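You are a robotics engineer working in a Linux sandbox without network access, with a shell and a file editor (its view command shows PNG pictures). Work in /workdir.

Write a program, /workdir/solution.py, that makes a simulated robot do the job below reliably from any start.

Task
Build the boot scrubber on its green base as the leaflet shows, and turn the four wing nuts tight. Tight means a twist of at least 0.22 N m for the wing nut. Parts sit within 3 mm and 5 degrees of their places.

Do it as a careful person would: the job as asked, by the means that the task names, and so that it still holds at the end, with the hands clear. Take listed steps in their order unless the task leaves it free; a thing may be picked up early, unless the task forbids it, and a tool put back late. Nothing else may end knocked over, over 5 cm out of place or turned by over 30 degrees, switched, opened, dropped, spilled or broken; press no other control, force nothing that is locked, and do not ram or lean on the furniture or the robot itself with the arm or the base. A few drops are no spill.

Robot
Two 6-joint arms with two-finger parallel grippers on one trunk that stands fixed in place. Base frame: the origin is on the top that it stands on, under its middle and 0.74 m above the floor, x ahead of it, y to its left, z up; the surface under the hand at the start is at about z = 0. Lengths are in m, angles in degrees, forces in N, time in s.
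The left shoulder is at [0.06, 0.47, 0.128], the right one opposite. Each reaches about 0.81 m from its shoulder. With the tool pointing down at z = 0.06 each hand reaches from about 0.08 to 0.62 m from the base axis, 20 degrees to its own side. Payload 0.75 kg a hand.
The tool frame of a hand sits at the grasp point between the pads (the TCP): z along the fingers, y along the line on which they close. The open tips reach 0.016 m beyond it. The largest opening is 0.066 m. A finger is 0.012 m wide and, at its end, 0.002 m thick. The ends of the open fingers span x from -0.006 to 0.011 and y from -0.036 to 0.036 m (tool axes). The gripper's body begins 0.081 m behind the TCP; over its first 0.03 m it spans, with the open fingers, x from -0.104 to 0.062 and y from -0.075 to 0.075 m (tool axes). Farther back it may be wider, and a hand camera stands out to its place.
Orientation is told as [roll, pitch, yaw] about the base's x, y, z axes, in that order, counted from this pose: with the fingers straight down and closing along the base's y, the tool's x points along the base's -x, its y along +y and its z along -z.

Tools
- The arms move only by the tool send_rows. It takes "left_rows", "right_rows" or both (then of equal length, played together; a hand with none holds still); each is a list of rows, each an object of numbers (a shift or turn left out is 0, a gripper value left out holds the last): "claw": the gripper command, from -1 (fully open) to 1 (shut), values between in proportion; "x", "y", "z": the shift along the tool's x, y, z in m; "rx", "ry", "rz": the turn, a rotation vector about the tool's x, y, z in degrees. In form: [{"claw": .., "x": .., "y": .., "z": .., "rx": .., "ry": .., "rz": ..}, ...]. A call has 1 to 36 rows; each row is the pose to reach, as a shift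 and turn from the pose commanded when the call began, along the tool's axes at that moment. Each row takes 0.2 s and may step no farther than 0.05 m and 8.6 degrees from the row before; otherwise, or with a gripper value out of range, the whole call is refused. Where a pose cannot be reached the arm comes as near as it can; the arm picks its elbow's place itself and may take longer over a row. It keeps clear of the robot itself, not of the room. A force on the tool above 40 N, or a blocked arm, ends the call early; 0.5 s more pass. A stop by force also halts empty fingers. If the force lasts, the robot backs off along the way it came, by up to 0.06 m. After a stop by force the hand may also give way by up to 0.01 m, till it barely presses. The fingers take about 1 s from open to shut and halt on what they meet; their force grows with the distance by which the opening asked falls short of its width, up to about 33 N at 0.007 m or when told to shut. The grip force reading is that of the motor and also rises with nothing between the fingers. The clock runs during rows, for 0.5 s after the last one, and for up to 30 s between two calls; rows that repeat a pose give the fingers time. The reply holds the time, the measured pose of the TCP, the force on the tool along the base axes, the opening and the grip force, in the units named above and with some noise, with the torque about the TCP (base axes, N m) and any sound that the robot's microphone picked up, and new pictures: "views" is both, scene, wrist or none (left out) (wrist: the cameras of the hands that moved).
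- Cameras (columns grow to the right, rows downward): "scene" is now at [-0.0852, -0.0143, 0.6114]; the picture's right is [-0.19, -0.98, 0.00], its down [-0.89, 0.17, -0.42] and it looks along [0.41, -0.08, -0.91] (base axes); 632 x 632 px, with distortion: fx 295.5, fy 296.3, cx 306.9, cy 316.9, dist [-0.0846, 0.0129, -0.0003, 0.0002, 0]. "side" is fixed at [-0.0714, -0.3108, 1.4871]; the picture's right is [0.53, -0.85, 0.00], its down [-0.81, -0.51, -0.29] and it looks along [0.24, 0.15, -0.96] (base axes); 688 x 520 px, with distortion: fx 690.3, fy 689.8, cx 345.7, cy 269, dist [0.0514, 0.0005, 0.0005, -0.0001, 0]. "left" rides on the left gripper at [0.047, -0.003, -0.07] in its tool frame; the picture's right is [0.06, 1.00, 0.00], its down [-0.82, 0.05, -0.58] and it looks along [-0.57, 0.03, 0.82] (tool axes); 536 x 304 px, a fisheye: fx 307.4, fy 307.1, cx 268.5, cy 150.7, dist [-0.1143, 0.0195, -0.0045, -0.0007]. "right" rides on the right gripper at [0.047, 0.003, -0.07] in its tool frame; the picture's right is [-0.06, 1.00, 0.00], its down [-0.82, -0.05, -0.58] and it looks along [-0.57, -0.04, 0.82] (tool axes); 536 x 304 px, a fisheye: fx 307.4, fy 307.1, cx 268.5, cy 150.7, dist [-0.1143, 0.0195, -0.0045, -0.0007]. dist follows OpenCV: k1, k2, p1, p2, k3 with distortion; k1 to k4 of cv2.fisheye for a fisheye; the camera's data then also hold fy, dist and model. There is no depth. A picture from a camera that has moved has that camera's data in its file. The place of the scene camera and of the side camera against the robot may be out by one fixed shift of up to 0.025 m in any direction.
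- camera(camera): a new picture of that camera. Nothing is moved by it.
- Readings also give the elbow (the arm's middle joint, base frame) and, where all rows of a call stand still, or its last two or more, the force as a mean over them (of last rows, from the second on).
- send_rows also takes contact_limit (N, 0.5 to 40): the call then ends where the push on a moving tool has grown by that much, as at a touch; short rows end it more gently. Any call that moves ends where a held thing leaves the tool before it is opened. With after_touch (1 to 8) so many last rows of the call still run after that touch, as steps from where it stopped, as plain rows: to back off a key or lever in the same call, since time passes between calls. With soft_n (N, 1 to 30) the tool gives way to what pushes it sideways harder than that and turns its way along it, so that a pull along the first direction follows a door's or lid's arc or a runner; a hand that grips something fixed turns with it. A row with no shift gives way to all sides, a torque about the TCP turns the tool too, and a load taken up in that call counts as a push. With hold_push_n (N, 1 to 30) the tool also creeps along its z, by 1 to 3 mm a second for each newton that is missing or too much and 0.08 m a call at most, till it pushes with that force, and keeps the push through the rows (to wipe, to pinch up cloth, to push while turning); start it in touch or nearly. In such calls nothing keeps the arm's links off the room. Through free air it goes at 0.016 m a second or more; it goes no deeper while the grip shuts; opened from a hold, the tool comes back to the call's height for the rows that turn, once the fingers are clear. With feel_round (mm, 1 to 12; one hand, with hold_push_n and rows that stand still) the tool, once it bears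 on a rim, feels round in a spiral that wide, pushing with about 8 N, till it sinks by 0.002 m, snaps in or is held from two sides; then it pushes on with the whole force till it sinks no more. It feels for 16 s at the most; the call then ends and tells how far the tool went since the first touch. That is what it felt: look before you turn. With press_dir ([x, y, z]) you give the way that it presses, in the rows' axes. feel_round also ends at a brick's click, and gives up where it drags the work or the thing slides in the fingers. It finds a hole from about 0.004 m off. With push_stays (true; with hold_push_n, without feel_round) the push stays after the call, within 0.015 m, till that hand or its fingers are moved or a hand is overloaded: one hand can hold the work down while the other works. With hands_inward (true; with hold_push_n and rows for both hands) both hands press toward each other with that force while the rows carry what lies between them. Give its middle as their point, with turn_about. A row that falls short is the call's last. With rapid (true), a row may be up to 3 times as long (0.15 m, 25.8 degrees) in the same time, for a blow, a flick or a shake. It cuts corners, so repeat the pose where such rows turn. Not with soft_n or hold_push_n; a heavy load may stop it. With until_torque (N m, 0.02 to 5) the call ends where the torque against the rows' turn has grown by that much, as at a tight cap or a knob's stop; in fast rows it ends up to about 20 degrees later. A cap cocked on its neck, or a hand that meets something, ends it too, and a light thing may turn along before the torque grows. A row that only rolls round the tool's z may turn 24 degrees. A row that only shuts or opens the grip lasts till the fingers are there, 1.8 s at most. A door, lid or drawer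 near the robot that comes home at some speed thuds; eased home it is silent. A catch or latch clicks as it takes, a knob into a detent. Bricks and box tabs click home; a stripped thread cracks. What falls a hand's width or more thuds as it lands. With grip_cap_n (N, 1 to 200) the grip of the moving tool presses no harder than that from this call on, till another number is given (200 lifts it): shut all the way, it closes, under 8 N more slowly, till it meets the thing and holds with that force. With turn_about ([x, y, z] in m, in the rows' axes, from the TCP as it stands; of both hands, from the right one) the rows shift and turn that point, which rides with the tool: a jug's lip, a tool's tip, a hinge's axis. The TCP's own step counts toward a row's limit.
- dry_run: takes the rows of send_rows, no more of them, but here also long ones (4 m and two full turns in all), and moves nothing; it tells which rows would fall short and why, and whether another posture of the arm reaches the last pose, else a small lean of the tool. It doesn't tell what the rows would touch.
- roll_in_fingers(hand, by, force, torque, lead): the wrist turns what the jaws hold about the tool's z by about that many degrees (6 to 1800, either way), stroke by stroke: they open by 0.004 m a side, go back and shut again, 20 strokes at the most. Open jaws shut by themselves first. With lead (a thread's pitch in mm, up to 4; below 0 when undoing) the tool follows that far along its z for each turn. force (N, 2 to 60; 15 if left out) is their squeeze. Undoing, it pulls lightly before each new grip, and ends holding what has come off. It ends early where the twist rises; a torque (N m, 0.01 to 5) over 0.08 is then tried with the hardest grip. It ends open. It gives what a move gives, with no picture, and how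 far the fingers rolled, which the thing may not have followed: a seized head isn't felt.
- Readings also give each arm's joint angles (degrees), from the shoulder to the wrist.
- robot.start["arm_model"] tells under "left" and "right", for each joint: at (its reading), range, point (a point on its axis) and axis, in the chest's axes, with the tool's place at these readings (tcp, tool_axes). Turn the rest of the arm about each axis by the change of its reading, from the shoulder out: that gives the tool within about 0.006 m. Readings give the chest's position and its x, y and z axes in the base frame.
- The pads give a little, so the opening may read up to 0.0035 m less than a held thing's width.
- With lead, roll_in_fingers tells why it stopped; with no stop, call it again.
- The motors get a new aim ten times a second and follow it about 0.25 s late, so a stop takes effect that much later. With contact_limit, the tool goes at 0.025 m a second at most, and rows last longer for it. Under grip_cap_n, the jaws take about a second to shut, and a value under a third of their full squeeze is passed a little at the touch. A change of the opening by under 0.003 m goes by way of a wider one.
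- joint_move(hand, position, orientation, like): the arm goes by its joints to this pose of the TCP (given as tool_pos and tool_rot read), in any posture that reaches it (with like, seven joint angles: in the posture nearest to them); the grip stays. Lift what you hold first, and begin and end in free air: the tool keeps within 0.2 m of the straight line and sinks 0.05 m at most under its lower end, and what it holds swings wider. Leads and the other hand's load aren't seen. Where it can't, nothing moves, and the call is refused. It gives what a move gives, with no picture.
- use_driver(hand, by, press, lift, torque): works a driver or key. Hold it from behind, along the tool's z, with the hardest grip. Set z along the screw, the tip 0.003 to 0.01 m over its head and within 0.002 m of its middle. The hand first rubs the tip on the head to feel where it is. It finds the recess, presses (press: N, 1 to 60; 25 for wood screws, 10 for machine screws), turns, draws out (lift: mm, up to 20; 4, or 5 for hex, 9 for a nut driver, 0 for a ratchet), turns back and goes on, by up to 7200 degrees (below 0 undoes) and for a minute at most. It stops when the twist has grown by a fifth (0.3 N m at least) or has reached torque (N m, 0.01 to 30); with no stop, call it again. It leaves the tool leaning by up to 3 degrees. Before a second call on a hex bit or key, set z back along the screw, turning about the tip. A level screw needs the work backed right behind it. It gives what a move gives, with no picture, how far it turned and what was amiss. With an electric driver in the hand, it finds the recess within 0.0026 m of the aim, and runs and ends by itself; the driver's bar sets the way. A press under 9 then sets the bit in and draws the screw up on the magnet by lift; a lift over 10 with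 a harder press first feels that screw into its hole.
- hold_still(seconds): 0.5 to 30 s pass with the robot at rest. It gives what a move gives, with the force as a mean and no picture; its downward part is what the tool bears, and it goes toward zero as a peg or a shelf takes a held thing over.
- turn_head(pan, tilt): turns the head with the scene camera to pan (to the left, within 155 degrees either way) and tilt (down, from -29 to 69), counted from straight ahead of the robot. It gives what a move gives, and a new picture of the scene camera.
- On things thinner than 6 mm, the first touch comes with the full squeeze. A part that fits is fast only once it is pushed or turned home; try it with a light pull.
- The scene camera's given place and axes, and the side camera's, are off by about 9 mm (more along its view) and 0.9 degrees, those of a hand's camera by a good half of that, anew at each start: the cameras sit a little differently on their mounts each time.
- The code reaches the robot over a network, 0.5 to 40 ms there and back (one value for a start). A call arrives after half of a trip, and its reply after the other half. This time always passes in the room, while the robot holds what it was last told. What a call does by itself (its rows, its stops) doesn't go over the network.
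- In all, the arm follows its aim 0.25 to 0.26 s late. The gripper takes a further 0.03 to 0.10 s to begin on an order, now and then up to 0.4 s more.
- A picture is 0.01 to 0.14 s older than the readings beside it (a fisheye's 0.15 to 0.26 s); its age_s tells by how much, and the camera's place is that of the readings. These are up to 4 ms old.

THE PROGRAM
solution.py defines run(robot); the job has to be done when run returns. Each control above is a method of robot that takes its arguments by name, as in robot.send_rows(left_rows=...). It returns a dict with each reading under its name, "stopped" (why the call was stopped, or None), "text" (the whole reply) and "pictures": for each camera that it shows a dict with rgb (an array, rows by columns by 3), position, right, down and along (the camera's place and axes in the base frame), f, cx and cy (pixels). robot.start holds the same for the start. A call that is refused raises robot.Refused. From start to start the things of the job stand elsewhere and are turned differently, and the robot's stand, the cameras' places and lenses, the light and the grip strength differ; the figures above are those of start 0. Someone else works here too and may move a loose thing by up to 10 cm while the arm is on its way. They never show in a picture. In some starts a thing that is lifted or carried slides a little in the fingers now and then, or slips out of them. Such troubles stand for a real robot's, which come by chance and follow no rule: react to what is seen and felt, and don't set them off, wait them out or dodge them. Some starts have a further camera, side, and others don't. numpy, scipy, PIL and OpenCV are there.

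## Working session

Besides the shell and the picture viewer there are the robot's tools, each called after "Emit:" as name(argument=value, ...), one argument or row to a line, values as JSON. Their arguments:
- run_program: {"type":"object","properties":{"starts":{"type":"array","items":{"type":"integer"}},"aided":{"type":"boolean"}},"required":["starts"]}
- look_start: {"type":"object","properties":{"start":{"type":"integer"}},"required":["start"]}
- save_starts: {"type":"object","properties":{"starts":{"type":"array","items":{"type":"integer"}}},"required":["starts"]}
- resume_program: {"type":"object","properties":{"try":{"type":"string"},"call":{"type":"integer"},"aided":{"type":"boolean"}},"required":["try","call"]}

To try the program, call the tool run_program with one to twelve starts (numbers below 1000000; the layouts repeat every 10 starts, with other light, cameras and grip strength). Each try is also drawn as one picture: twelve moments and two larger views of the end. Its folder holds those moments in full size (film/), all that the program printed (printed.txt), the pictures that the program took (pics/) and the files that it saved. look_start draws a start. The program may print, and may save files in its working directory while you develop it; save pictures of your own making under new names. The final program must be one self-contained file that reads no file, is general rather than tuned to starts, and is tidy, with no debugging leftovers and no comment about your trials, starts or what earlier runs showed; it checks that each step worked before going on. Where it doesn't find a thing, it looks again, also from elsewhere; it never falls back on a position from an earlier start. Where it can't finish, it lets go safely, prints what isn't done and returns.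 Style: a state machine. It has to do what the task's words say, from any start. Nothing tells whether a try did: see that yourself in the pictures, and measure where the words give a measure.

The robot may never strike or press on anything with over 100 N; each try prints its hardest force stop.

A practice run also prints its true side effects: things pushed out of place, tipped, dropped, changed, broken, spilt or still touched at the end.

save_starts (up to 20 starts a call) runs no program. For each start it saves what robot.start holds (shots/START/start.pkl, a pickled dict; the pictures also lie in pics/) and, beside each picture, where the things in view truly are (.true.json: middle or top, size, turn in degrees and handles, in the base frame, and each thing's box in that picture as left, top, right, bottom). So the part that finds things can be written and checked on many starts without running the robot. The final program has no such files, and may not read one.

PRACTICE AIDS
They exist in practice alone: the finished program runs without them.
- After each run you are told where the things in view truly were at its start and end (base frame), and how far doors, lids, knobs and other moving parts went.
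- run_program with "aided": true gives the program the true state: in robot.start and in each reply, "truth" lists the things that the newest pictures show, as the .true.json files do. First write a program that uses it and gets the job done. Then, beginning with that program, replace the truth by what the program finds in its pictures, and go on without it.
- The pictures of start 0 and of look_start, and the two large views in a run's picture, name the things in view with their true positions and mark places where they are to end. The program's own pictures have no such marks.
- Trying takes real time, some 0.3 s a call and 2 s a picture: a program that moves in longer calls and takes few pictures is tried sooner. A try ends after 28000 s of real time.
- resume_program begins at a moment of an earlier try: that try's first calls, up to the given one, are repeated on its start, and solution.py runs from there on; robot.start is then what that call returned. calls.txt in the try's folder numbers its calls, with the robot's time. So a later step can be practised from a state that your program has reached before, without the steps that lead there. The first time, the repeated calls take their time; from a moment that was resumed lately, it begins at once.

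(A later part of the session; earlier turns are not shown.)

```bash
cd /workdir; cat src/g_arm.py src/h_kinds.py
```

```text
# ---------------------------------------------------------------- driving one arm

WIDE_OPEN, EMPTY = 0.066, 1.5 * MM
PAD = np.array([3.6, 0, 16]) * MM
FRICTION = np.array([0.26, 0, 0, 0.15, 0.1, 0.15]) * DEG
SAG_PER_TORQUE, FRICTION_PER_SAG = 0.155 * DEG, 0.64
JOINT_SIGNS = {"left": np.array([-1, 1, 1, -1, 1, -1]), "right": np.ones(6)}


class Setback(Exception):
    """A step did not work out; the state machine decides how to go on."""


def between(start, end, fractions):
    step = gap(end, start)
    return [nudged(start, step * fraction) for fraction in fractions]


def eased(count):
    """Fractions of a way that start and end gently."""
    return (1 - np.cos(np.linspace(0, np.pi, int(np.ceil(count * np.pi / 2)) + 2)[1:])) / 2


class Arm:
    """Knows where an arm truly is, and brings it to a pose in spite of its soft joints."""

    def __init__(self, robot, side):
        self.robot, self.side = robot, side
        self.lens = View(robot.start["pictures"][side])
        self.given_mount = inverse(read_pose(robot.start, side)) @ self.lens.given
        self.mount, self.calibration, self.correction = self.given_mount, np.zeros(6), np.zeros(6)
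        self.finger_sighting, self.base_sightings = None, []
        self.load, self.trim = 0.0, np.zeros((2, 6))
        self.shut = False
        self.note(robot.start)
        self.lose_aim()

    def note(self, reply):
        self.reply, self.opening = reply, reply[self.side + "_opening"]
        self.reading = joints_for(self.side, read_pose(reply, self.side))

    def lose_aim(self):
        """After a stop the commanded pose is only known roughly."""
        self.aim, self.aim_age = self.reading + self.lag_band(self.reading).mean(0), np.inf

    def correct(self, tool=None):
        """Takes the hand to be at the pose where it was seen; with none, goes by the calibration alone."""
        self.correction = 0 if tool is None else joints_for(self.side, tool) - self.reading - self.calibration

    @property
    def offsets(self):
        return self.calibration + self.correction

    @property
    def joints(self):
        return self.reading + self.offsets

    @property
    def tool(self):
        return tool_pose(self.side, self.joints)

    def effort(self, tool, start=None):
        """Roughly the seconds that the way to a pose takes."""
        change = abs(joints_for(self.side, tool) - (self.joints if start is None else start))
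        return (change / DEG / (20, 20, 20, 30, 30, 30)).max()

    def bodies(self, joints=None, opening=None):
        return arm_bodies(self.side, self.joints if joints is None else joints,
                          self.opening if opening is None else opening)

    def reaches(self, tool, margin=2 * DEG):
        reading = joints_for(self.side, tool) - self.offsets
        return bool(((reading > LOWEST + margin) & (reading < HIGHEST - margin)).all())

    def leaned(self, tool):
        """The pose, leaned about the fingertips as little as it takes to be within easy reach."""
        tip = carry(tool, PAD)
        axis = np.cross(unit((tip - SHOULDERS[self.side]) * (1, 1, 0)), Z)
        for angle in np.arange(0, 8, 0.25) * DEG:
            result = pose(tip, turn(axis * angle)) @ pose(-tip) @ tool
            if joints_for(self.side, result)[2] - self.offsets[2] > 33 * DEG:
                break
        return result

    def look(self):
        view = View(self.robot.camera(camera=self.side)["pictures"][self.side])
        self.reading = joints_for(self.side, view.given @ inverse(self.given_mount))
        view.frame, view.screens = self.tool @ self.mount, finger_bodies(self.tool, self.opening)
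        return view

    def imagine(self, tool):
        """The camera as it would stand with the open hand at a pose; its picture is not to be used."""
        self.lens.frame, self.lens.screens = tool @ self.mount, finger_bodies(tool, WIDE_OPEN)
        return self.lens

    def lag_band(self, joints):
        """By how much the command has to lead a joint that moves down (first row) or up."""
        links = link_poses(self.side, joints)
        outward = links[0][:3, 0]
        elbow, wrist, tool = ((links[i][:3, 3] - SHOULDERS[self.side]) @ outward for i in (2, 4, 6))
        moments = 0.86 * wrist + (0.41 + self.load) * tool + np.array([0.81, -1.27 - self.load]) * elbow
        sag = np.r_[0, -SAG_PER_TORQUE * 9.81 * moments, 0, 0, 0]
        friction = FRICTION + FRICTION_PER_SAG * abs(sag)
        return sag + np.outer(SIGNS, friction) + self.trim

    def send(self, aims, opening=None, **options):
        """Sends commanded joint angles as rows. Returns why the call was stopped, if it was."""
        back = inverse(tool_pose(self.side, self.aim))
        rows = []
        for aim in aims:
            step = (gap(back @ tool_pose(self.side, aim), pose()) / (1, 1, 1, DEG, DEG, DEG)).round(6)
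            rows.append(dict(zip(("x", "y", "z", "rx", "ry", "rz"), map(float, step))))
        if opening is not None:
            rows[0]["claw"] = float(np.clip(1 - 2 * opening / WIDE_OPEN, -1, 1))
            self.shut = opening == 0
        self.note(self.robot.send_rows(**{self.side + "_rows": rows}, **options))
        self.aim, self.aim_age = aims[-1], self.aim_age + 1
        if "left the tool" in (self.reply["stopped"] or ""):
            self.shut = False
        if self.reply["stopped"] or any("out of reach" in key for key in self.reply):
            self.lose_aim()
        return self.reply["stopped"]

    def play(self, path, opening=None, free=True, **options):
        """Follows true joint angles. A move through free air also teaches how the joints lag."""
        if np.isnan(path).any():
            raise Setback("a pose is out of reach")
        last, (low, high) = self.reading, self.lag_band(self.reading)
        slack = np.clip((self.aim - last - low) / np.maximum(high - low, 1e-4), 0, 1)
        aims, speed = [self.aim], 3 if options.get("rapid") else 1
        for joints in np.array(path) - self.offsets:
            slack = np.clip(slack + (joints - last) / (0.12 * DEG), 0, 1)
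            low, high = self.lag_band(joints)
            aim, last = joints + low + slack * (high - low), joints
            aims += list(np.linspace(aims[-1], aim, int(self.stride(aims[-1], aim) / speed) + 2)[1:])
        for first in range(1, len(aims), 36):
            stopped = self.send(aims[first:first + 36], opening, **options)
            if stopped:
                return stopped
        if free:
            short = np.clip(last - self.reading, -0.5 * DEG, 0.5 * DEG)
            gain = 0.35 + 0.08 * np.array([slack < 0.2, slack > 0.8])
            self.trim = np.clip(0.95 * self.trim + gain * short, -0.8 * DEG, 0.8 * DEG)
        return None

    def stride(self, start, end):
        """The length of a move, in the longest rows that the robot takes."""
        rates = np.array([jacobian(self.side, joints) @ (end - start) for joints in np.linspace(start, end, 3)])
        return max(norm(rates[:, :3]).max() / 0.047, norm(rates[:, 3:]).max() / (8.2 * DEG))

    def glide(self, tool, speed=0.1, **options):
        """Moves in a straight line."""
        if self.aim_age == np.inf and options.get("free", True):
            self.renew_aim()
        step = gap(tool, self.tool)
        count = max(norm(step[:3]) / (0.2 * speed), norm(step[3:]) / (6.5 * DEG))
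        poses = between(self.tool, tool, eased(count)) + [tool]
        return self.play([joints_for(self.side, frame) for frame in poses], **options)

    def swing(self, waypoints, **options):
        """Moves through free air by the joints."""
        if self.aim_age > 8:
            self.renew_aim()
        path = [self.joints]
        for joints in waypoints:
            start = path[-1]
            path += [start + (joints - start) * fraction for fraction in eased(1.13 * self.stride(start, joints))]
        return self.play(path[1:] + path[-1:], **options)

    def renew_aim(self):
        """Rows count from the commanded pose, of which one slowly loses track; this tells it anew."""
        frame = tool_pose(self.side, self.aim)
        angles = Rotation.from_matrix(frame[:3, :3] @ DOWN).as_euler("xyz", degrees=True)
        like = np.insert(self.aim * JOINT_SIGNS[self.side] / DEG, 2, 0)
        self.note(self.robot.joint_move(hand=self.side, position=frame[:3, 3].tolist(),
                                        orientation=angles.tolist(), like=like.tolist()))
        self.aim_age = np.inf if self.reply["stopped"] else 0

    def miss(self, tool, points):
        return norm((carry(tool, points) - carry(self.tool, points)) * (1, 1, 0.4)).max()

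    def settle(self, tool, points, tolerance, tries=4):
        """Corrects the pose till the given points of the tool's frame are near enough to their places."""
        for _ in range(tries):
            if self.miss(tool, points) < tolerance or self.glide(tool, 0.01, contact_limit=15):
                break
        return self.miss(tool, points)

    def set_opening(self, opening):
        self.send([self.aim], opening)
        return self.opening


# ---------------------------------------------------------------- the kinds of part and their places

class Grip:
    """A way to hold a part: the middle of the fingertips goes to `point` (mm, in the part's frame).

    With a `roll` the fingers take a fallen part by its top and bottom. It is then put down with a `lean`,
    as nearly upright as the hand's width allows, and tips onto its foot by itself."""

    def __init__(self, point, width, slack, yaw, tilt, cost, roll=0.0, lean=0.0):
        rotation = turn(Z * yaw) @ turn(Y * tilt) @ DOWN
        tip = np.array(point) * MM + turn(X * roll) @ Z * 5 * MM * abs(np.sin(tilt))
        self.tool = pose(tip, turn(X * roll) @ rotation) @ pose(-PAD)
        self.width, self.opening = width * MM, (width + 2 * slack) * MM
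        self.tilt, self.cost, self.lean = abs(tilt), cost + abs(tilt) / (10 * DEG), lean


def grips(points, width, slack, yaws=(0, 180), tilts=(0, 8, -8, 16, -16, 26, -26, 36, -36, 45, -45), roll=0):
    lean = np.sign(roll) * 55 - roll
    return [Grip(point, width, slack, yaw * DEG, tilt * DEG, 1.5 * rank ** 0.5, roll * DEG, lean * DEG)
            for rank, point in enumerate(points) for yaw in yaws for tilt in tilts]


def hooks(xs, near, far, z):
    """Shut fingers that reach over a bare end of a part, from either side, to draw it nearer."""
    return [Grip((x, y, z), 0, 0, yaw * DEG, -tilt * DEG, 0)
            for x in xs for y, yaw in ((far + 10, 90), (near - 10, -90)) for tilt in (36, 44, 52)]


class Posture:
    """A way in which a part lies, given over a flat pose at which its pattern is to be seen."""

    def __init__(self, pattern, least_score, turned=(0, 0, 0), shift=(0, 0, 0), level=0, yaws=(0,), wobble=0.3):
        """`yaws` are turns that the pattern cannot tell apart; the part may rock about x by `wobble`."""
        self.pattern, self.least_score, self.level = pattern, least_score, level * MM
        self.rest = pose(np.array(shift) * MM, Rotation.from_euler("zyx", turned[::-1], degrees=True).as_matrix())
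        self.yaws, self.wobble, self.fallen = np.array(yaws) * DEG, wobble * DEG, any(turned)


class Kind:
    def __init__(self, name, solids, mass, holes, turns, seats, postures, holds, rescues=(), draws=()):
        """`turns` are the yaws that leave the part looking the same; seats are (x, y, z, yaw) on the base.

        `holds` grip the upright part, `rescues` the fallen one, and `draws` hook one that is out of reach."""
        self.name, self.solids, self.mass, self.postures = name, solids, mass, postures
        self.holes = np.outer(holes, X) * MM
        self.peg = (PIN_TOP if seats[0][2] < PIN_TOP else STUD_TOP) * MM
        self.turns = [flat_pose(0, 0, 0, yaw * DEG) for yaw in turns]
        self.seats = [flat_pose(x * MM, y * MM, z * MM, yaw * DEG) for x, y, z, yaw in seats]
        self.grips, self.rescues, self.draws = sorted(holds, key=lambda grip: grip.cost), rescues, draws


def sole_kind(name, colour, y):
    return Kind(name + " sole brush", sole_brush(colour), 0.07, (-68, 68), (0, 180), [(0, a * y, 6, 0) for a in SIGNS],
                [Posture(sole_pattern(colour), 0.4), Posture(fallen_sole_pattern(colour), 0.4, (-90, 0, 0), (0, 0, 14), wobble=4)],
                grips([(x, 0, 7) for x in (0, 36, -36, 64, -64)], 28, 7),
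                grips([(60 * a, 3, 8) for a in SIGNS], 16, 7, roll=90), hooks((-68, 68), -14, 14, 6))


ROUND = range(0, 360, 30)
BLACK_SOLE, RED_SOLE = sole_kind("black", BLACK, 69), sole_kind("red", RED, 23)
BAR = Kind("scraper bar", SCRAPER_BAR, 0.2, (-112, 112), (0,), [(68 * a, 0, 22, -90 * a) for a in SIGNS],
           [Posture(BAR_PATTERN, 0.35, yaws=(0, 180)), Posture(FALLEN_BAR_PATTERN, 0.35, (-90, 0, 0), (0, -13, 13), yaws=(0, 180))],
           grips([(x, 11.5, 14) for x in (0, 40, -40, 72, -72)], 3, 9),
           grips([(x, 2, 2) for x in (0, 40, -40)], 4, 6, roll=90), hooks((-110, 110), -9, 9, -1))
SPACER = Kind("spacer tube", SPACER_TUBE, 0.02, (0,), ROUND, [(x, y, 26, 0) for x, y in STUDS],
              [Posture(SPACER_PATTERN, 0.3), Posture(FALLEN_SPACER_PATTERN, 0.3, (0, 90, 0), (-17.5, 0, 10.9), yaws=(0, 180))],
              grips([(0, 0, 16)], 21.8, 8, ROUND),
              [Grip((3, 0, z), 21.8, 8, yaw * DEG, tilt * DEG, 0, flip, flip)
               for z, flip in ((11, 0), (24, np.pi)) for yaw, tilt in ((0, -45), (180, 45))])
SIDE = Kind("side brush", SIDE_BRUSH, 0.16, (-68, 68), (0,), [(0, 112 * a, 61, 90 + 90 * a) for a in SIGNS],
            [Posture(SIDE_PATTERN, 0.45), Posture(FALLEN_SIDE_PATTERN, 0.45, (90, 0, 0), (0, 20, 17))],
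            grips([(64 * a, 0, z) for z in (18, 30) for a in SIGNS], 34, 7),
            grips([(66 * a, -5, 20) for a in SIGNS], 40, 7, roll=-90), hooks((-70, 70), -17, 17, 30))
STRIP = Kind("cover strip", COVER_STRIP, 0.04, (-68, 68), (0, 180), [(0, 112 * a, 101, 0) for a in SIGNS],
             [Posture(STRIP_PATTERN, 0.55, level=level) for level in (0, RACK_TOP)],
             grips([(x, 0, 1.5) for x in (0, 24, -24, 56, -56)], 28, 6), draws=hooks((-68, 68), -14, 14, 0))
NUT = Kind("wing nut", WING_NUT, 0.02, (0,), ROUND, [(x, y, 109, 0) for x, y in STUDS],
           [Posture(NUT_PATTERN, 0.45, yaws=range(0, 180, 30)),
            *(Posture(NUT_PATTERN, 0.35, (-90, 0, roll), (0, -8, 8.7), yaws=ROUND) for roll in (-20, 20)),
            Posture(NUT_PATTERN, 0.35, (-133, 0, 0), (0, -6, 14.3), yaws=ROUND)],
           grips([(0, 0, 3)], 17.5, 7), grips([(0, 2, 6)], 12, 4, roll=90))
STEPS = ((RED_SOLE, BLACK_SOLE), (BAR,), (SPACER,), (SIDE,), (STRIP,), (NUT,))
SEARCH_ORDER = (SIDE, RED_SOLE, BLACK_SOLE, STRIP, BAR, SPACER, NUT)


class Part(Body):
    def __init__(self, kind, frame):
        super().__init__(kind.solids, frame)
        self.kind, self.seat = kind, None

    @property
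    def upright(self):
        return self.frame[2, 2] > 0.9

    @property
    def grips(self):
        return self.kind.grips if self.upright else self.kind.rescues

    def is_among(self, parts, radius):
        return any(part.kind is self.kind and norm(part.frame[:2, 3] - self.frame[:2, 3]) < radius for part in parts)
```

```bash
cd /workdir; cat src/d_vision.py src/e_parts.py
```

```text
# ---------------------------------------------------------------- pictures and model fitting

TONES = np.array([(0.33, 0.33, 0.33), (1.0, -1.0, 0.0), (0.5, 0.5, -1.0)], np.float32)


class View:
    """A picture with its lens and the best known pose of its camera."""

    def __init__(self, picture, frame=None):
        self.rgb = np.asarray(picture["rgb"], np.uint8)
        self.tones = cv2.transform(cv2.GaussianBlur(self.rgb.astype(np.float32), (0, 0), 0.7), TONES)
        self.focal = np.array([picture["f"], picture.get("fy", picture["f"])])
        self.centre = np.array([picture["cx"], picture["cy"]])
        self.dist = np.asarray(picture.get("dist", np.zeros(5)), float)
        self.fisheye = picture.get("model") == "fisheye"
        axes = np.array([picture["right"], picture["down"], picture["along"]], float).T
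        self.given = pose(picture["position"], Rotation.from_matrix(axes).as_matrix())
        self.frame = self.given if frame is None else frame
        self.screens = []

    @property
    def eye(self):
        return self.frame[:3, 3]

    def project(self, points):
        local = carry(inverse(self.frame), points)
        if self.fisheye:
            off_axis = np.maximum(norm(local[..., :2]), 1e-9)
            angle = np.arctan2(off_axis, local[..., 2])
            bent = angle * np.polyval(np.r_[self.dist[3::-1], 1], np.minimum(angle, 1.3) ** 2)
            plane = local[..., :2] * (bent / off_axis)[..., None]
        else:
            k1, k2, p1, p2, k3 = self.dist
            x, y = np.moveaxis(local[..., :2] / np.maximum(local[..., 2:], 1e-3), -1, 0)
            r2 = np.minimum(x * x + y * y, 3.0)
            scale = 1 + r2 * (k1 + r2 * (k2 + r2 * k3))
            plane = np.stack([x * scale + 2 * p1 * x * y + p2 * (r2 + 2 * x * x),
                              y * scale + 2 * p2 * x * y + p1 * (r2 + 2 * y * y)], -1)
        return plane * self.focal + self.centre

    def rays(self, pixels):
        plane = ((np.asarray(pixels, float) - self.centre) / self.focal).reshape(-1, 1, 2)
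        undistort = cv2.fisheye.undistortPoints if self.fisheye else cv2.undistortPoints
        plane = undistort(plane, np.eye(3), self.dist).reshape(-1, 2)
        return unit(np.c_[plane, np.ones(len(plane))]) @ self.frame[:3, :3].T

    def on_level(self, pixels, height):
        rays = self.rays(pixels)
        return self.eye + rays * ((height - self.eye[2]) / np.minimum(rays[:, 2:], -1e-3))

    def shows(self, pixels, margin=3):
        size = np.array(self.rgb.shape[1::-1]) - 1
        inside = ((pixels >= margin) & (pixels <= size - margin)).all(-1)
        return inside & (norm(pixels - self.centre) < 285) if self.fisheye else inside

    def sample(self, image, pixels):
        grid = np.asarray(pixels, np.float32).reshape(len(pixels), -1, 2)
        values = cv2.remap(image, grid, None, cv2.INTER_LINEAR, borderMode=cv2.BORDER_REPLICATE)
        return values.reshape(pixels.shape[:-1] + image.shape[2:])

    def silhouette(self, bodies, grow=0):
        mask = np.zeros(self.rgb.shape[:2], np.uint8)
        for body in bodies:
            for solid in body.solids:
                points = carry(body.frame, solid.wire)
                points = points[unit(points - self.eye) @ self.frame[:3, 2] > 0.3]
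                if len(points) > 2:
                    cv2.fillConvexPoly(mask, cv2.convexHull(self.project(points).round().astype(np.int32)), 1)
        return cv2.dilate(mask, np.ones((2 * grow + 1, 2 * grow + 1), np.uint8)) > 0

    def labels(self):
        """Each pixel's material, judged by its colour against that of the table around it."""
        logs = np.log(cv2.GaussianBlur(self.rgb.astype(np.float32), (0, 0), 0.8) + 12)
        tint = cv2.transform(logs, np.array([(1 / 3, 1 / 3, 1 / 3), (1, -1, 0), (0, 1, -1)], np.float32))
        small = cv2.resize(tint, None, fx=0.25, fy=0.25, interpolation=cv2.INTER_AREA)
        pixels = np.indices(small.shape[:2])[::-1].reshape(2, -1).T * 4 + 1.5
        seen = (on_table(self.on_level(pixels, 0)) & self.shows(pixels)).reshape(small.shape[:2])
        pale = small[seen & (abs(small - (5.2, 0.05, 0.16)) < (0.8, 0.14, 0.13)).all(-1)]
        table = np.broadcast_to(commonest(pale) if len(pale) else (5.2, 0.05, 0.16), small.shape)
        for _ in range(3):
            plain = (seen & (abs(small - table) < (0.5, 0.045, 0.028)).all(-1)).astype(np.float32)[..., None]
            weight = cv2.GaussianBlur(plain, (0, 0), 10)[..., None]
            table = (cv2.GaussianBlur(small * plain, (0, 0), 10) + 1e-3 * table) / (weight + 1e-3)
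        light, reddish, yellowish = np.moveaxis(tint - cv2.resize(table, tint.shape[1::-1]), -1, 0)
        rules = ((RED, (reddish > 0.33) & (yellowish < 0.3)),
                 (YELLOW, (yellowish > 0.33) & (reddish > -0.05)),
                 (GREEN, (reddish < -0.2) & (yellowish > -0.1) & (light < -0.3)),
                 (BLACK, (light < -1.05) | ((light < -0.6) & (yellowish < -0.04))),
                 (WOOD, (reddish > 0.065) & (yellowish > 0.065)),
                 (STEEL, (yellowish < -0.04) & (reddish + yellowish < -0.11)),
                 (PAPER, yellowish < -0.035),
                 (TABLE, (abs(reddish + 0.03) < 0.1) & (yellowish < 0.065) & (light > -0.6)))
        return np.select([rule for _, rule in rules], [name for name, _ in rules], CLUTTER).astype(np.uint8)


def on_table(points):
    return (points[..., 0] > 0.03) & (points[..., 0] < 0.72) & (abs(points[..., 1]) < 0.74)


def commonest(tints):
    """The middle of the densest cluster of hues."""
    counts, *bins = np.histogram2d(tints[:, 1], tints[:, 2], 50, ((-0.15, 0.35),) * 2)
    peak = np.unravel_index(ndimage.gaussian_filter(counts, 1.5).argmax(), counts.shape)
    distance = norm(tints[:, 1:] - (bins[0][peak[0]], bins[1][peak[1]]))
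    return np.median(tints[distance <= distance.min() + 0.03], 0)


class Edges:
    """Points on a body's visible outline, with the colour step expected across each."""

    def __init__(self, view, body, scene, spacing=4.0, clearance=3.0):
        self.view, self.body = view, body
        ends, inner, material = body.outline(view.eye)
        ends_seen = view.project(carry(body.frame, ends))
        length = np.minimum(norm(ends_seen[:, 1] - ends_seen[:, 0]), 600) / spacing
        count = np.maximum(np.round(length), 1).astype(int)
        edge = np.repeat(np.arange(len(ends)), count)
        along = (np.arange(len(edge)) - np.repeat(np.cumsum(count) - count, count) + 0.5) / count[edge]
        run = ends[edge, 1] - ends[edge, 0]
        points = ends[edge, 0] + run * along[:, None]
        pixels = view.project(carry(body.frame, points))
        tangent = unit(view.project(carry(body.frame, points + unit(run) * 1e-4)) - pixels)
        inward = view.project(carry(body.frame, points + unit(inner[edge] - points) * 1e-4)) - pixels
        normal = tangent[:, ::-1] * (1, -1)
        normal *= -np.sign((normal * inward).sum(1))[:, None]
        self.points, self.pixels, self.normal = points, pixels, normal
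        self.weight, self.inside = np.minimum(length / count, 1)[edge], material[edge]
        self.outside = np.full(len(edge), TABLE)
        self.whole = self.weight.sum()
        self.keep(view.shows(pixels) & (self.weight > 0.02))
        if len(self.points):
            self.drop_hidden(list(scene) + view.screens, clearance)

    def keep(self, chosen):
        for name in ("points", "pixels", "normal", "weight", "inside", "outside"):
            setattr(self, name, getattr(self, name)[chosen])

    def drop_hidden(self, scene, clearance):
        view = self.view
        distance = norm(carry(self.body.frame, self.points) - view.eye)
        offsets = np.array([-clearance, -0.3, 1.5, clearance])[:, None, None]
        rays = view.rays(self.pixels + offsets * self.normal)
        depth, material = (a.reshape(4, -1) for a in cast(scene, view.eye, rays))
        covered = (depth < distance - 4 * MM) & (material != self.inside)
        self.outside = material[2]
        self.keep(~covered.any(0) & (material[1] == self.inside) & (depth[1] > distance - 12 * MM)
                  & (material[2] != self.inside) & (material[2:] != CLUTTER).all(0))

    def response(self, pixels):
        """How well the picture steps as expected at pixels of shape (edge points, any, 2)."""
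        view, normal = self.view, self.normal[:, None]
        side = normal[..., ::-1] * (1.2, -1.2)
        step = sum(view.sample(view.tones, pixels + shift - normal * 0.8)
                   - view.sample(view.tones, pixels + shift + normal * 0.8) for shift in (-side, 0, side)) / 3
        size = norm(step)
        expected = unit((COLOURS[self.inside] - COLOURS[self.outside]) @ TONES.T)
        agreement = np.maximum((step * expected[:, None]).sum(-1) / np.maximum(size, 1e-6), 0) ** 2
        mirror = (self.inside >= STEEL) | (self.outside >= STEEL)
        return size * np.where(mirror[:, None], 0.7, agreement)

    def search(self, reach):
        """The best step across each edge point: its offset in pixels and the trust in it."""
        offsets = np.arange(-reach - 0.5, reach + 0.6, 0.5)
        score = self.response(self.pixels[:, None] + offsets[:, None] * self.normal[:, None])
        left, middle, right = score[:, :-2], score[:, 1:-1], score[:, 2:]
        peaks = np.where((middle >= left) & (middle > right), middle, 0)
        best = (np.sqrt(peaks) * np.exp(-0.5 * (offsets[1:-1] / reach) ** 2)).argmax(1)
        rows = np.arange(len(best))
        left, middle, right, peak = (a[rows, best] for a in (left, middle, right, peaks))
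        fraction = np.clip(0.5 * (right - left) / np.maximum(2 * middle - left - right, 1e-6), -0.5, 0.5)
        return offsets[1:-1][best] + 0.5 * fraction, np.clip((peak - 3) / 12, 0, 1)

    def slopes(self):
        """How far each point moves across its edge in the picture per metre of shift."""
        world = carry(self.body.frame, self.points)
        moved = self.view.project(world[:, None] + np.eye(3) * 1e-5) - self.view.project(world)[:, None]
        return (moved * self.normal[:, None]).sum(-1) / 1e-5


class Belief:
    """A pose to be fitted, shared by views or bodies and tied to where it is believed to be.

    The doubt is given along and about the axes of `pivot`, a pose that rides with the owners."""

    def __init__(self, owners, shift, tilt, pivot=None):
        self.owners = owners
        self.start = self.pivot = owners[0].frame if pivot is None else pivot
        self.sigma = np.r_[np.broadcast_to(shift, 3), np.broadcast_to(tilt, 3)]
        self.covariance = np.diag(self.sigma ** 2)

    def strain(self):
        return gap(inverse(self.start) @ self.pivot, pose()) / self.sigma

    def apply(self, step):
        moved = self.pivot @ nudged(pose(), step)
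        for owner in self.owners:
            owner.frame = moved @ inverse(self.pivot) @ owner.frame
        self.pivot = moved


def fit(sightings, beliefs, reaches=(6, 3, 2)):
    """Moves the believed poses till the outlines of (view, body, scene) lie on the pictures' edges.

    Returns, for each sighting, the length of outline that matched and the length looked for."""
    sigma = np.concatenate([belief.sigma for belief in beliefs])
    support = np.zeros((len(sightings), 2))
    for reach in reaches:
        found = []
        for index, sighting in enumerate(sightings):
            edges = Edges(*sighting)
            support[index] = 0, edges.weight.sum()
            if len(edges.points):
                offset, trust = edges.search(reach)
                found.append((index, edges, edges.pixels + offset[:, None] * edges.normal, trust, edges.slopes()))
        for scale in (reach / 2, reach / 3, reach / 4):
            matrix = np.eye(len(sigma))
            vector = -np.concatenate([belief.strain() for belief in beliefs])
            for index, edges, target, trust, slopes in found:
                world = carry(edges.body.frame, edges.points)
                miss = ((target - edges.view.project(world)) * edges.normal).sum(1)
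                jacobian = np.zeros((len(miss), len(sigma)))
                for i, belief in enumerate(beliefs):
                    sign = (edges.body in belief.owners) - (edges.view in belief.owners)
                    if sign:
                        axes, lever = belief.pivot[:3, :3], np.cross(world - belief.pivot[:3, 3], slopes)
                        jacobian[:, 6 * i:6 * i + 6] = sign * np.c_[slopes @ axes, lever @ axes] * belief.sigma
                weight = edges.weight * trust / (1 + (miss / scale) ** 2) ** 2
                matrix += jacobian.T @ (jacobian * weight[:, None])
                vector += jacobian.T @ (weight * miss)
                support[index, 0] = edges.weight @ ((trust > 0.25) & (abs(miss) < 1))
            covariance = np.linalg.inv(matrix)
            step, covariance = covariance @ vector * sigma, covariance * np.outer(sigma, sigma)
            for i, belief in enumerate(beliefs):
                belief.apply(step[6 * i:6 * i + 6])
                belief.covariance = covariance[6 * i:6 * i + 6, 6 * i:6 * i + 6]
    return support


def best_nudge(sightings, pivot, spans, steps):
    """Tries the sighted bodies at a grid of shifts and turns about the pivot. Returns the best such move."""
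    grid = np.array(list(itertools.product(*(np.arange(-round(span / step), round(span / step) + 1) * step
                                             for span, step in zip(spans, steps)))))
    moves = np.tile(np.eye(4), (len(grid), 1, 1))
    moves[:, :3, 3], moves[:, :3, :3] = grid[:, :3], Rotation.from_rotvec(grid[:, 3:]).as_matrix()
    moves = pivot @ moves @ inverse(pivot)
    score = -norm(grid / (np.array(spans) + 1e-6))
    for sighting in sightings:
        edges = Edges(*sighting, spacing=8)
        world = carry(edges.body.frame, edges.points)
        for first in range(0, len(moves) if len(world) else 0, 1000):
            some = slice(first, first + 1000)
            points = np.einsum("mij,nj->nmi", moves[some, :3, :3], world) + moves[some, :3, 3]
            score[some] += edges.weight @ np.minimum(edges.response(edges.view.project(points)), 20)
    return moves[score.argmax()]


def search_pose(sightings, pivot, spans, steps):
    body = sightings[0][1]
    body.frame = best_nudge(sightings, pivot, spans, steps) @ body.frame


def share(support):
    """The part of the outline looked for that was found."""
    return support[..., 0].sum() / (support[..., 1].sum() + 3)


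# ---------------------------------------------------------------- the kit and the hands (mm)

SIGNS = (-1, 1)
STUDS = [(68 * a, 112 * b) for a in SIGNS for b in SIGNS]
STUD_TOP, PIN_TOP, RACK_TOP, FEET = 121, 20, 14, 3 * MM
BASE = ([box((-94.7, 94.7), (-134.6, 134.6), (0, 6), GREEN)]
        + [lathe(x, y, [(10.4, 6), (10.4, 22)], GREEN) for x, y in STUDS]
        + [lathe(x, y, [(3.75, 22), (3.75, STUD_TOP - 0.8), (3, STUD_TOP)], STEEL) for x, y in STUDS]
        + [lathe(68 * a, y, [(2.5, 6), (2.5, PIN_TOP - 2), (1, PIN_TOP)], STEEL, 12)
           for a in SIGNS for y in (-69, -23, 23, 69)])


def sole_brush(colour):
    return [box((-85, 85), (-14, 14), (0, 16), WOOD), box((-46, 46), (-11, 11), (16, 45), colour, False),
            *(mouth(68 * a, 0, 16, 3.3) for a in SIGNS)]


SCRAPER_BAR = [box((-128, 128), (-13, 13), (0, 4), STEEL), box((-91, 91), (10, 13), (4, 31.9), BLADE),
               box((-91, 91), (10, 13), (31.9, 32), RIDGE), *(mouth(112 * a, 0, 4, 4.4, RIDGE) for a in SIGNS)]
SIDE_BRUSH = [box((-85, 85), (-17, 17), (0, 40), WOOD), box((-50, 50), (17, 46), (4, 36), YELLOW, False),
              *(mouth(68 * a, 0, 40, 4.4) for a in SIGNS)]
COVER_STRIP = [box((-85, 85), (-14, 14), (0, 8), GREEN), *(mouth(68 * a, 0, 8, 4.4) for a in SIGNS)]
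RACK = [box((38 * a, 52 * a), (-22, 22), (0, RACK_TOP - 3), CLUTTER, False) for a in SIGNS]
SPACER_TUBE = [lathe(0, 0, [(10.9, 0), (10.9, 35)], BLACK, 24), mouth(0, 0, 35, 4.5)]
WING = np.array([(8, 2), (15, 5.5), (19.5, 14), (19.3, 17), (17.3, 19), (13.5, 17.7), (8, 11.5)])
WING_NUT = [lathe(0, 0, [(8.8, 0), (8.5, 11.9)], STEEL), mouth(0, 0, 12, 8.5, RIDGE), mouth(0, 0, 12.1, 4.4),
            *(plate(WING * (a, 1), (-1.8, 1.8), BLADE) for a in SIGNS)]
LEAFLET = [plate([(0, 0), (157, 260), (165, 255), (10, 0)], (-217, 217), PAPER)]
PALM = [box((-20, 20), (-75, 75), (-110, -81), CLUTTER, False), box((-38, 32), (-30, 30), (-225, -95), CLUTTER, False),
        box((-104, -38), (-22, 22), (-140, -98), CLUTTER, False), box((20, 62), (-12, 12), (-92, -72), CLUTTER, False)]
ARM_FOOT = [lathe(0, 0, [(108, -128), (108, -120), (72, -50)], CLUTTER, 8, False),
            box((-200, -60), (-50, 50), (-128, -60), CLUTTER, False)]
ARM_LINKS = ([box((-32, 32), (-58, 58), (-55, 18), CLUTTER, False)],
             [box((-24, 24), (-42, 42), (-15, 318), CLUTTER, False), box((-24, 80), (-52, 52), (255, 322), CLUTTER, False)],
             [box((-20, 205), (-48, 48), (-22, 24), CLUTTER, False)],
             [box((-100, 18), (-36, 36), (-22, 24), CLUTTER, False)])
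POLE = [plate([(-27, 0), (27, 0), (-90, 450), (-170, 450)], (-27, 27), CLUTTER, False), lathe(0, 0, [(50, 0), (50, 30)], CLUTTER, 8, False)]


def finger(side, sections, material):
    """The finger on the given side of a shut hand, from (z, x span, y span) sections."""
    return Solid(np.array([(x, side * y, z) for z, xs, ys in sections for x in xs for y in ys]) * MM,
                 material, material != CLUTTER)


FINGER_TIP = [(16, (-1.4, 8.6), (0, 1.6)), (-25, (-16.3, 16.7), (4.1, 19.5))]
FINGER_ROOT = [(-25, (-17, 17.5), (4, 20)), (-58, (-28, 28), (2, 28)), (-81, (-22, 22), (0, 40))]
FINGER_TIPS = {side: [finger(side, FINGER_TIP, BLACK)] for side in SIGNS}
FINGERS = {side: [finger(side, FINGER_TIP, CLUTTER), finger(side, FINGER_ROOT, CLUTTER)] for side in SIGNS}


def finger_bodies(tool, opening, shapes=FINGERS):
    return [Body(shapes[side], tool @ pose(side * opening / 2 * Y)) for side in SIGNS]


def arm_bodies(side, joints, opening):
    *links, tool = link_poses(side, joints)
    return [Body(ARM_FOOT, pose(SHOULDERS[side])), *map(Body, ARM_LINKS, links), Body(PALM, tool),
            *finger_bodies(tool, opening)]
```

```bash
cd /workdir; cat src/f_search.py src/i_bench.py
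```

```text
# ---------------------------------------------------------------- finding things by their colours

REWARDS = np.zeros((12, 12), np.float32)
REWARDS[:, TABLE] = -1
REWARDS[np.diag_indices(12)] = 1
REWARDS[TABLE] = np.where(np.arange(12) == TABLE, 0, -1)
REWARDS[TABLE, CLUTTER] = REWARDS[CLUTTER] = 0
REWARDS[STEEL, (PAPER, GREEN)] = 0.5
REWARDS[BLADE, (TABLE, PAPER, STEEL)] = (0, 0.7, 1)
REWARDS[PAPER, STEEL] = -1


class Pattern:
    """Points inside a shape, level by level, with the material that a camera should see there."""

    def __init__(self, slices, spacing, period=2 * np.pi):
        """A slice is (material, share of the score, x span, y span, z), in mm."""
        self.groups = []
        for material, share, xs, ys, z in slices:
            axes = [np.linspace(*span, max(2, round(abs(span[1] - span[0]) / spacing) + 1)) for span in (xs, ys)]
            points = np.array(list(itertools.product(*axes))) * MM
            self.groups.append((material, share / len(points), points, z * MM))
        self.anchor = self.groups[0][2].mean(0)
        radius = max(norm(points).max() for _, _, points, _ in self.groups)
        self.yaw_step, self.period = min(5 * MM / radius, 20 * DEG), period


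class Ground:
    """The pictures' labels laid out flat over a patch of the table, at any height."""

    def __init__(self, views, centre=(0.375, 0.0), half=(0.5, 0.9), cell=4 * MM):
        self.views, self.cell, self.labels = views, cell, [view.labels.copy() for view in views]
        self.corner = np.asarray(centre, float)[:2] - half
        self.shape = tuple(np.round(2 * np.broadcast_to(half, 2) / cell).astype(int))
        self.cells = self.corner + cell * np.indices(self.shape).reshape(2, -1).T
        self.pixels = {}
        for view, labels in zip(views, self.labels):
            labels[view.silhouette(view.screens, 4)] = CLUTTER

    def explain(self, bodies, grow=2):
        """Takes known things out of the search."""
        for view, labels in zip(self.views, self.labels):
            labels[view.silhouette(bodies, grow)] = CLUTTER

    def crop_to_table(self):
        """Takes the wall and the floor out of the search."""
        for view, labels in zip(self.views, self.labels):
            _, patches, stats, _ = cv2.connectedComponentsWithStats(
                cv2.erode((labels == TABLE).astype(np.uint8), np.ones((3, 3), np.uint8)))
            pixels = np.argwhere((stats[:, cv2.CC_STAT_AREA] > 1500)[patches] & (patches > 0))[:, ::-1]
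            inside = np.zeros_like(labels)
            if len(pixels):
                cv2.fillConvexPoly(inside, cv2.convexHull(pixels.astype(np.int32)), 1)
            labels[cv2.erode(inside, np.ones((5, 5), np.uint8)) == 0] = CLUTTER

    def layer(self, height):
        height = round(height, 3)
        if height not in self.pixels:
            points = np.c_[self.cells, np.full(len(self.cells), height)]
            index, best, first = np.full(len(points), -1, np.int32), np.full(len(points), 0.4), 0
            for view in self.views:
                pixels, central = view.project(points), unit(points - view.eye) @ view.frame[:3, 2]
                better = view.shows(pixels) & (central > best)
                index[better] = first + np.round(pixels[better]) @ (1, view.rgb.shape[1])
                best[better], first = central[better], first + view.labels.size
            self.pixels[height] = index
        return np.concatenate([labels.ravel() for labels in self.labels] + [[CLUTTER]])[self.pixels[height]]

    def best(self, pattern, level=0.0, allowed=on_table, yaws=None):
        """The best score and pose of a pattern that rests at the given level.

        The middle of the pattern's first slice has to lie on its own colour, at an allowed place."""
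        rewards = [REWARDS[material][self.layer(level + z)] * share for material, share, _, z in pattern.groups]
        anchor = pattern.anchor
        seeds = np.flatnonzero((rewards[0] > 0) & allowed(self.cells))
        seeds = seeds[::len(seeds) // 1500 + 1]
        if yaws is None:
            yaws = np.arange(0, pattern.period, pattern.yaw_step)
        best = (-1.0, None)
        for yaw in yaws if len(seeds) else ():
            spin = turn(Z * yaw)[:2, :2]
            score = 0
            for reward, (_, _, points, _) in zip(rewards, pattern.groups):
                steps = np.round((points - anchor) @ spin.T / self.cell).astype(int) @ (self.shape[1], 1)
                score = score + reward.take(seeds[:, None] + steps, mode="clip").sum(1)
            if score.max() > best[0]:
                middle = self.cells[seeds[score > score.max() - 0.01]]
                middle = middle[norm(middle - self.cells[seeds[score.argmax()]]) < 15 * MM].mean(0)
                best = (score.max(), flat_pose(*(middle - spin @ anchor), level, yaw))
        return best


def agreement(view, body, scene):
    """How well the picture's colours suit the body where it should show: from -1 to 1."""
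    pixels = np.argwhere(view.silhouette([body]) & ~view.silhouette(view.screens, 3))[:, ::-1]
    pixels = pixels[::len(pixels) // 700 + 1]
    pixels = pixels[view.shows(pixels)]
    if len(pixels) < 10:
        return 0.0
    rays = view.rays(pixels)
    depth, material = cast([body], view.eye, rays)
    visible = np.isfinite(depth) & (depth <= cast(scene, view.eye, rays)[0])
    return REWARDS[material, view.labels[pixels[:, 1], pixels[:, 0]]][visible].sum() / (visible.sum() + 1)


def surround(x, y, share, z=0):
    """Slices of bare table on the four sides of a shape."""
    return [(TABLE, share / 4, xs, ys, z) for a in SIGNS
            for xs, ys in (((a * x, a * x), (-y / 2, y / 2)), ((-x / 2, x / 2), (a * y, a * y)))]


def sole_pattern(colour):
    return Pattern([(colour, 0.25, (-42, 42), (-8, 8), 40), (colour, 0.25, (-42, 42), (-8, 8), 22),
                    (WOOD, 0.25, (-81, -54), (-10, 10), 12), (WOOD, 0.25, (54, 81), (-10, 10), 12)], 9, np.pi)


def fallen_sole_pattern(colour):
    return Pattern([(colour, 0.4, (-42, 42), (20, 41), 22), (WOOD, 0.3, (-81, 81), (3, 13), 26),
                    (WOOD, 0.15, (-81, -54), (3, 13), 8), (WOOD, 0.15, (54, 81), (3, 13), 8)], 8)


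BASE_PATTERN = Pattern([(GREEN, 0.2, (-8, 8), (-8, 8), 6), (GREEN, 0.8, (-90, 90), (-130, 130), 6)], 20, np.pi)
SIDE_PATTERN = Pattern([(YELLOW, 0.4, (-45, 45), (22, 42), 33), (WOOD, 0.4, (-81, 81), (-13, 13), 38),
                        (WOOD, 0.2, (-81, 81), (-13, 13), 12)], 11)
FALLEN_SIDE_PATTERN = Pattern([(YELLOW, 0.25, (-45, 45), (-12, 12), 58), (YELLOW, 0.25, (-45, 45), (-12, 12), 40),
                               (WOOD, 0.25, (-81, -58), (-16, 16), 30), (WOOD, 0.25, (58, 81), (-16, 16), 30)], 11, np.pi)
STRIP_PATTERN = Pattern([(GREEN, 1.0, (-82, 82), (-11, 11), 6)], 8, np.pi)
BAR_PATTERN = Pattern([(STEEL, 0.3, (100, 125), (-10, 10), 3), (STEEL, 0.3, (-125, -100), (-10, 10), 3),
                       (BLADE, 0.2, (-90, 90), (-9, 6), 3), (BLADE, 0.2, (-90, 90), (11.5, 11.5), 31)], 8)
FALLEN_BAR_PATTERN = Pattern([(STEEL, 0.5, (-88, 88), (-6, 16), 2), (BLADE, 0.25, (-125, 125), (-11, -11), 6),
                              (BLADE, 0.25, (-125, 125), (-11, -11), 22)], 8)
SPACER_PATTERN = Pattern([(BLACK, 0.5, (-4, 4), (-4, 4), 28), (BLACK, 0.5, (-4, 4), (-4, 4), 6),
                          *surround(38, 38, 0.8, 18)], 4, 1 * DEG)
FALLEN_SPACER_PATTERN = Pattern([(BLACK, 1.0, (-14, 14), (-6, 6), 12), *surround(34, 24, 0.8, 12)], 4, np.pi)
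NUT_PATTERN = Pattern([(STEEL, 0.7, (-5, 5), (-5, 5), 8), (BLADE, 0.15, (11, 17), (0, 0), 14),
                       (BLADE, 0.15, (-17, -11), (0, 0), 14), *surround(30, 30, 0.8, 8)], 4, np.pi)
LEAFLET_PATTERN = Pattern([(PAPER, 0.1, (6, 10), (-4, 4), 12)]
                          + [(PAPER, 0.3, (0.6 * z,) * 2, (-205, 205), z) for z in (12, 130, 250)], 20)


# ---------------------------------------------------------------- what is known of the bench

WALL, LEAST_SUPPORT = 0.765, 0.3
ROOM = [Body([box((-100, 900), (-900, 900), (-23, -3), TABLE, False),
              box((WALL / MM, 800), (-900, 900), (0, 700), CLUTTER, False)], pose()), Body(POLE, pose())]


class Bench:
    def __init__(self):
        self.base, self.leaflet, self.racks, self.parts, self.ruled_out = None, [], [], [], []
        self.head_shift, self.head_turn = np.zeros(3), np.eye(3)
        self.unexplained, self.upset = np.zeros((0, 3)), set()

    def bodies(self, without=None):
        return ([self.base] * (self.base is not None) + self.leaflet + self.racks
                + [part for part in self.parts if part is not without])

    def seated(self):
        return [part for part in self.parts if part.seat is not None]

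    def loose(self, kind):
        return [part for part in self.parts if part.kind is kind and part.seat is None]

    def free_seats(self, kind):
        taken = [part.seat for part in self.parts if part.kind is kind]
        return [seat for seat in range(len(kind.seats)) if seat not in taken]

    def seat_frame(self, kind, seat):
        return self.base.frame @ kind.seats[seat]

    def find_base(self, view):
        """Finds the base in a picture whose camera is not yet known well. True if it is there."""
        score, frame = Ground([view]).best(BASE_PATTERN, FEET)
        if score < 0.5:
            return False
        base = Body(BASE, flat_pose(*frame[:3, 3], wrap(yaw_of(frame), np.pi)))
        support = fit([(view, base, [base])], [Belief([base], 0.02, np.array([2, 2, 5]) * DEG)], (8, 5, 3, 2))
        if share(support) < 0.4:
            return False
        self.base = Body(BASE, flat_pose(*base.frame[:2, 3], FEET, yaw_of(base.frame)))
        view.frame = self.base.frame @ inverse(base.frame) @ view.frame
        return True

    def learn_head(self, view):
        self.head_shift, self.head_turn = view.eye - view.given[:3, 3], view.given[:3, :3].T @ view.frame[:3, :3]

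    def place_head(self, view):
        """Finds the pose of the head's camera. Returns the support that the base gives to it."""
        view.frame = pose(view.given[:3, 3] + self.head_shift, view.given[:3, :3] @ self.head_turn)
        built = [self.base] + self.seated()
        return fit([(view, self.base, built)], [Belief([view], 4 * MM, 0.4 * DEG)], (4, 3, 2))

    def track_base(self, view, reach, step):
        """Looks for the base within reach of its place, and moves it there with all that is on it."""
        built, start = [self.base] + self.seated(), self.base.frame
        search_pose([(view, self.base, built)], start, (reach, reach, 0, 0, 0, reach / 0.2), (step,) * 5 + (step / 0.12,))
        for part in built[1:]:
            part.frame = self.base.frame @ inverse(start) @ part.frame
        belief = Belief(built, (step, step, 1e-5), (1e-4, 1e-4, step / 0.12))
        return share(fit([(view, self.base, built)], [belief], (4, 3, 2)))

    def find_leaflet(self, views):
        score, frame = Ground(views).best(LEAFLET_PATTERN, yaws=np.arange(-44, 45, 2) * DEG)
        if score > 0.5:
            self.leaflet = [Body(LEAFLET, frame)]
            fit([(view, *self.leaflet, self.leaflet) for view in views],
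                [Belief(self.leaflet, (0.015, 0.015, 1e-4), np.array([0.1, 1, 4]) * DEG)], (8, 5, 3))

    def rule_out(self, part):
        """Forgets a part that is not where it was thought to be."""
        self.parts.remove(part)
        self.ruled_out.append(part)

    def postures(self, kind):
        return [posture for posture in kind.postures if kind in self.upset or not posture.fallen]

    def take_stock(self, views, whole_table=True):
        """Finds the loose parts. Wide pictures replace what was known of them, near ones add to it."""
        former = [part for part in self.parts if part.seat is None and whole_table]
        self.parts = [part for part in self.parts if part not in former]
        ground = Ground(views)
        ground.explain(self.leaflet + ROOM[1:], 4)
        if whole_table:
            ground.crop_to_table()
        ground.explain([self.base] + self.parts)
        for kind in SEARCH_ORDER:
            wanted = len(self.free_seats(kind))
            while 0 < wanted and len(self.loose(kind)) < wanted + 2 * (kind is NUT):
                postures = self.postures(kind)[:1 if kind is NUT else None]
                score, frame, posture = max(((*ground.best(posture.pattern, posture.level), posture)
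                                             for posture in postures), key=lambda match: match[0])
                if score < posture.least_score:
                    break
                part = Part(kind, frame @ posture.rest)
                ground.explain([part])
                if not part.is_among(self.ruled_out, 0.015) and part.corners()[:, 0].max() < WALL:
                    self.parts.append(part)
            for part in former:
                if part.kind is kind and len(self.loose(kind)) < wanted and not part.is_among(self.parts, 0.03):
                    self.parts.append(part)
        if not self.racks and len(self.loose(STRIP)) == 2:
            self.racks = [Body(RACK, flattened(part.frame)) for part in self.loose(STRIP)]
        if whole_table:
            strange = ~np.isin(ground.layer(4 * MM), (TABLE, CLUTTER, PAPER)).reshape(ground.shape)
            cells = ground.cells[ndimage.binary_opening(strange, np.ones((3, 3))).ravel()]
            self.unexplained = np.c_[cells, np.zeros(len(cells))]

    def still_there(self, view, part):
        """Checks a part's measured place in a picture from close above it, and refines it."""
        scene, start = self.bodies(), part.frame
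        belief = Belief([part], np.array([1, 1, 0.5]) * MM, np.array([0.1, 0.1, 6 if part.kind is NUT else 1]) * DEG,
                        pose(start[:3, 3]))
        support = fit([(view, part, scene)], [belief], (8, 5, 3, 2))
        steel = part.kind in (BAR, NUT)
        if (share(support) > 0.3 and norm(gap(part.frame, start)[:3]) < 5 * MM
                and (steel or agreement(view, part, scene) > 0.2)):
            return True
        part.frame = start
        return False

    def try_posture(self, view, part, posture, flat):
        """Fits the part in a posture near a flat pose. Returns the support that it finds, and its pose."""
        kind, trial = part.kind, Part(part.kind, flat @ posture.rest)
        sightings = [(view, trial, self.bodies(part) + [trial])]
        span, swing = (0.007, 15 * DEG) if kind is NUT else (0.012, 1.4 * posture.pattern.yaw_step)
        search_pose(sightings, flat, (span, span, 0, 0, 0, swing * (kind is not SPACER or posture.fallen)),
                    (1.2 * MM,) * 5 + (swing / 4,))
        pivot = trial.frame @ inverse(posture.rest)
        belief = Belief([trial], np.array([3, 3, 1]) * MM, (posture.wobble, 0.3 * DEG, 6 * DEG), pivot)
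        return share(fit(sightings, [belief], (6, 4, 3, 2))), trial.frame

    def pinpoint(self, view, part, radius):
        """Measures a loose part in a hand's picture. False if it is not within the radius of its place."""
        kind, centre = part.kind, part.frame[:3, 3]
        ground = Ground([view], centre, radius + 0.17, 2 * MM)
        ground.explain([body for body in self.bodies(part) if getattr(body, "kind", kind) is kind], 0)
        trials = []
        for posture in self.postures(kind):
            reach = radius + norm(posture.pattern.anchor)
            score, flat = ground.best(posture.pattern, posture.level, lambda cells: norm(cells - centre[:2]) < reach)
            if score < posture.least_score or norm(flat[:2, 3] - centre[:2]) > radius:
                if kind is not BAR or posture.fallen:
                    continue
                flat = flattened(part.frame)
            trials += [self.try_posture(view, part, posture, flat @ flat_pose(0, 0, 0, yaw)) for yaw in posture.yaws]
        support, frame = max(trials, key=lambda pair: pair[0], default=(0, None))
        if support >= LEAST_SUPPORT:
            part.frame = frame
        return support >= LEAST_SUPPORT

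    def find_on_pegs(self, view, part, target):
        """Looks for the part anywhere between its seat and the tops of its pegs. True if it is there."""
        kind, scene = part.kind, self.bodies(part)
        travel = kind.peg + self.base.frame[2, 3] - target[2, 3]
        belief = Belief([view], 1 * MM, 0.2 * DEG)
        fit([(view, self.base, scene)], [belief], (4, 3, 2))
        trials = []
        for height, yaw in itertools.product(np.arange(0, travel, 0.008), kind.postures[0].yaws if kind is NUT else [0]):
            trial = Part(kind, target @ flat_pose(0, 0, height, yaw))
            sightings = [(view, trial, scene + [trial])]
            search_pose(sightings, trial.frame, (0, 0, 0.005, 0, 5 * DEG * (len(kind.holes) > 1), 15 * DEG * (kind is NUT)),
                        (1, 1, MM, 1, 0.7 * DEG, 4 * DEG))
            belief = Belief([trial], np.array([0.5, 0.5, 2]) * MM, np.array([1, 1, 6 if kind is NUT else 0.3]) * DEG)
            trials.append((share(fit(sightings, [belief], (4, 3, 2))), trial.frame))
        support, frame = max(trials, key=lambda pair: pair[0])
        if support >= 0.5:
            part.frame = frame
        return support >= 0.5

    def free_spots(self):
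        """Places on the table that are clear of all known things, with the room around each."""
        spots = np.array(list(itertools.product(np.arange(0.08, 0.5, 0.02), np.arange(-0.4, 0.41, 0.025), [0.0])))
        room = np.full(len(spots), np.inf)
        for solid, back, wire in Crowd(self.bodies() + ROOM[1:]).pieces:
            room = np.minimum(room, solid.distance(carry(back, spots + Z * max(wire[:, 2].min(), 0))))
        if len(self.unexplained):
            room = np.minimum(room, norm(spots[:, None] - self.unexplained[::3]).min(1))
        return spots[room > 0.035], room[room > 0.035]
```

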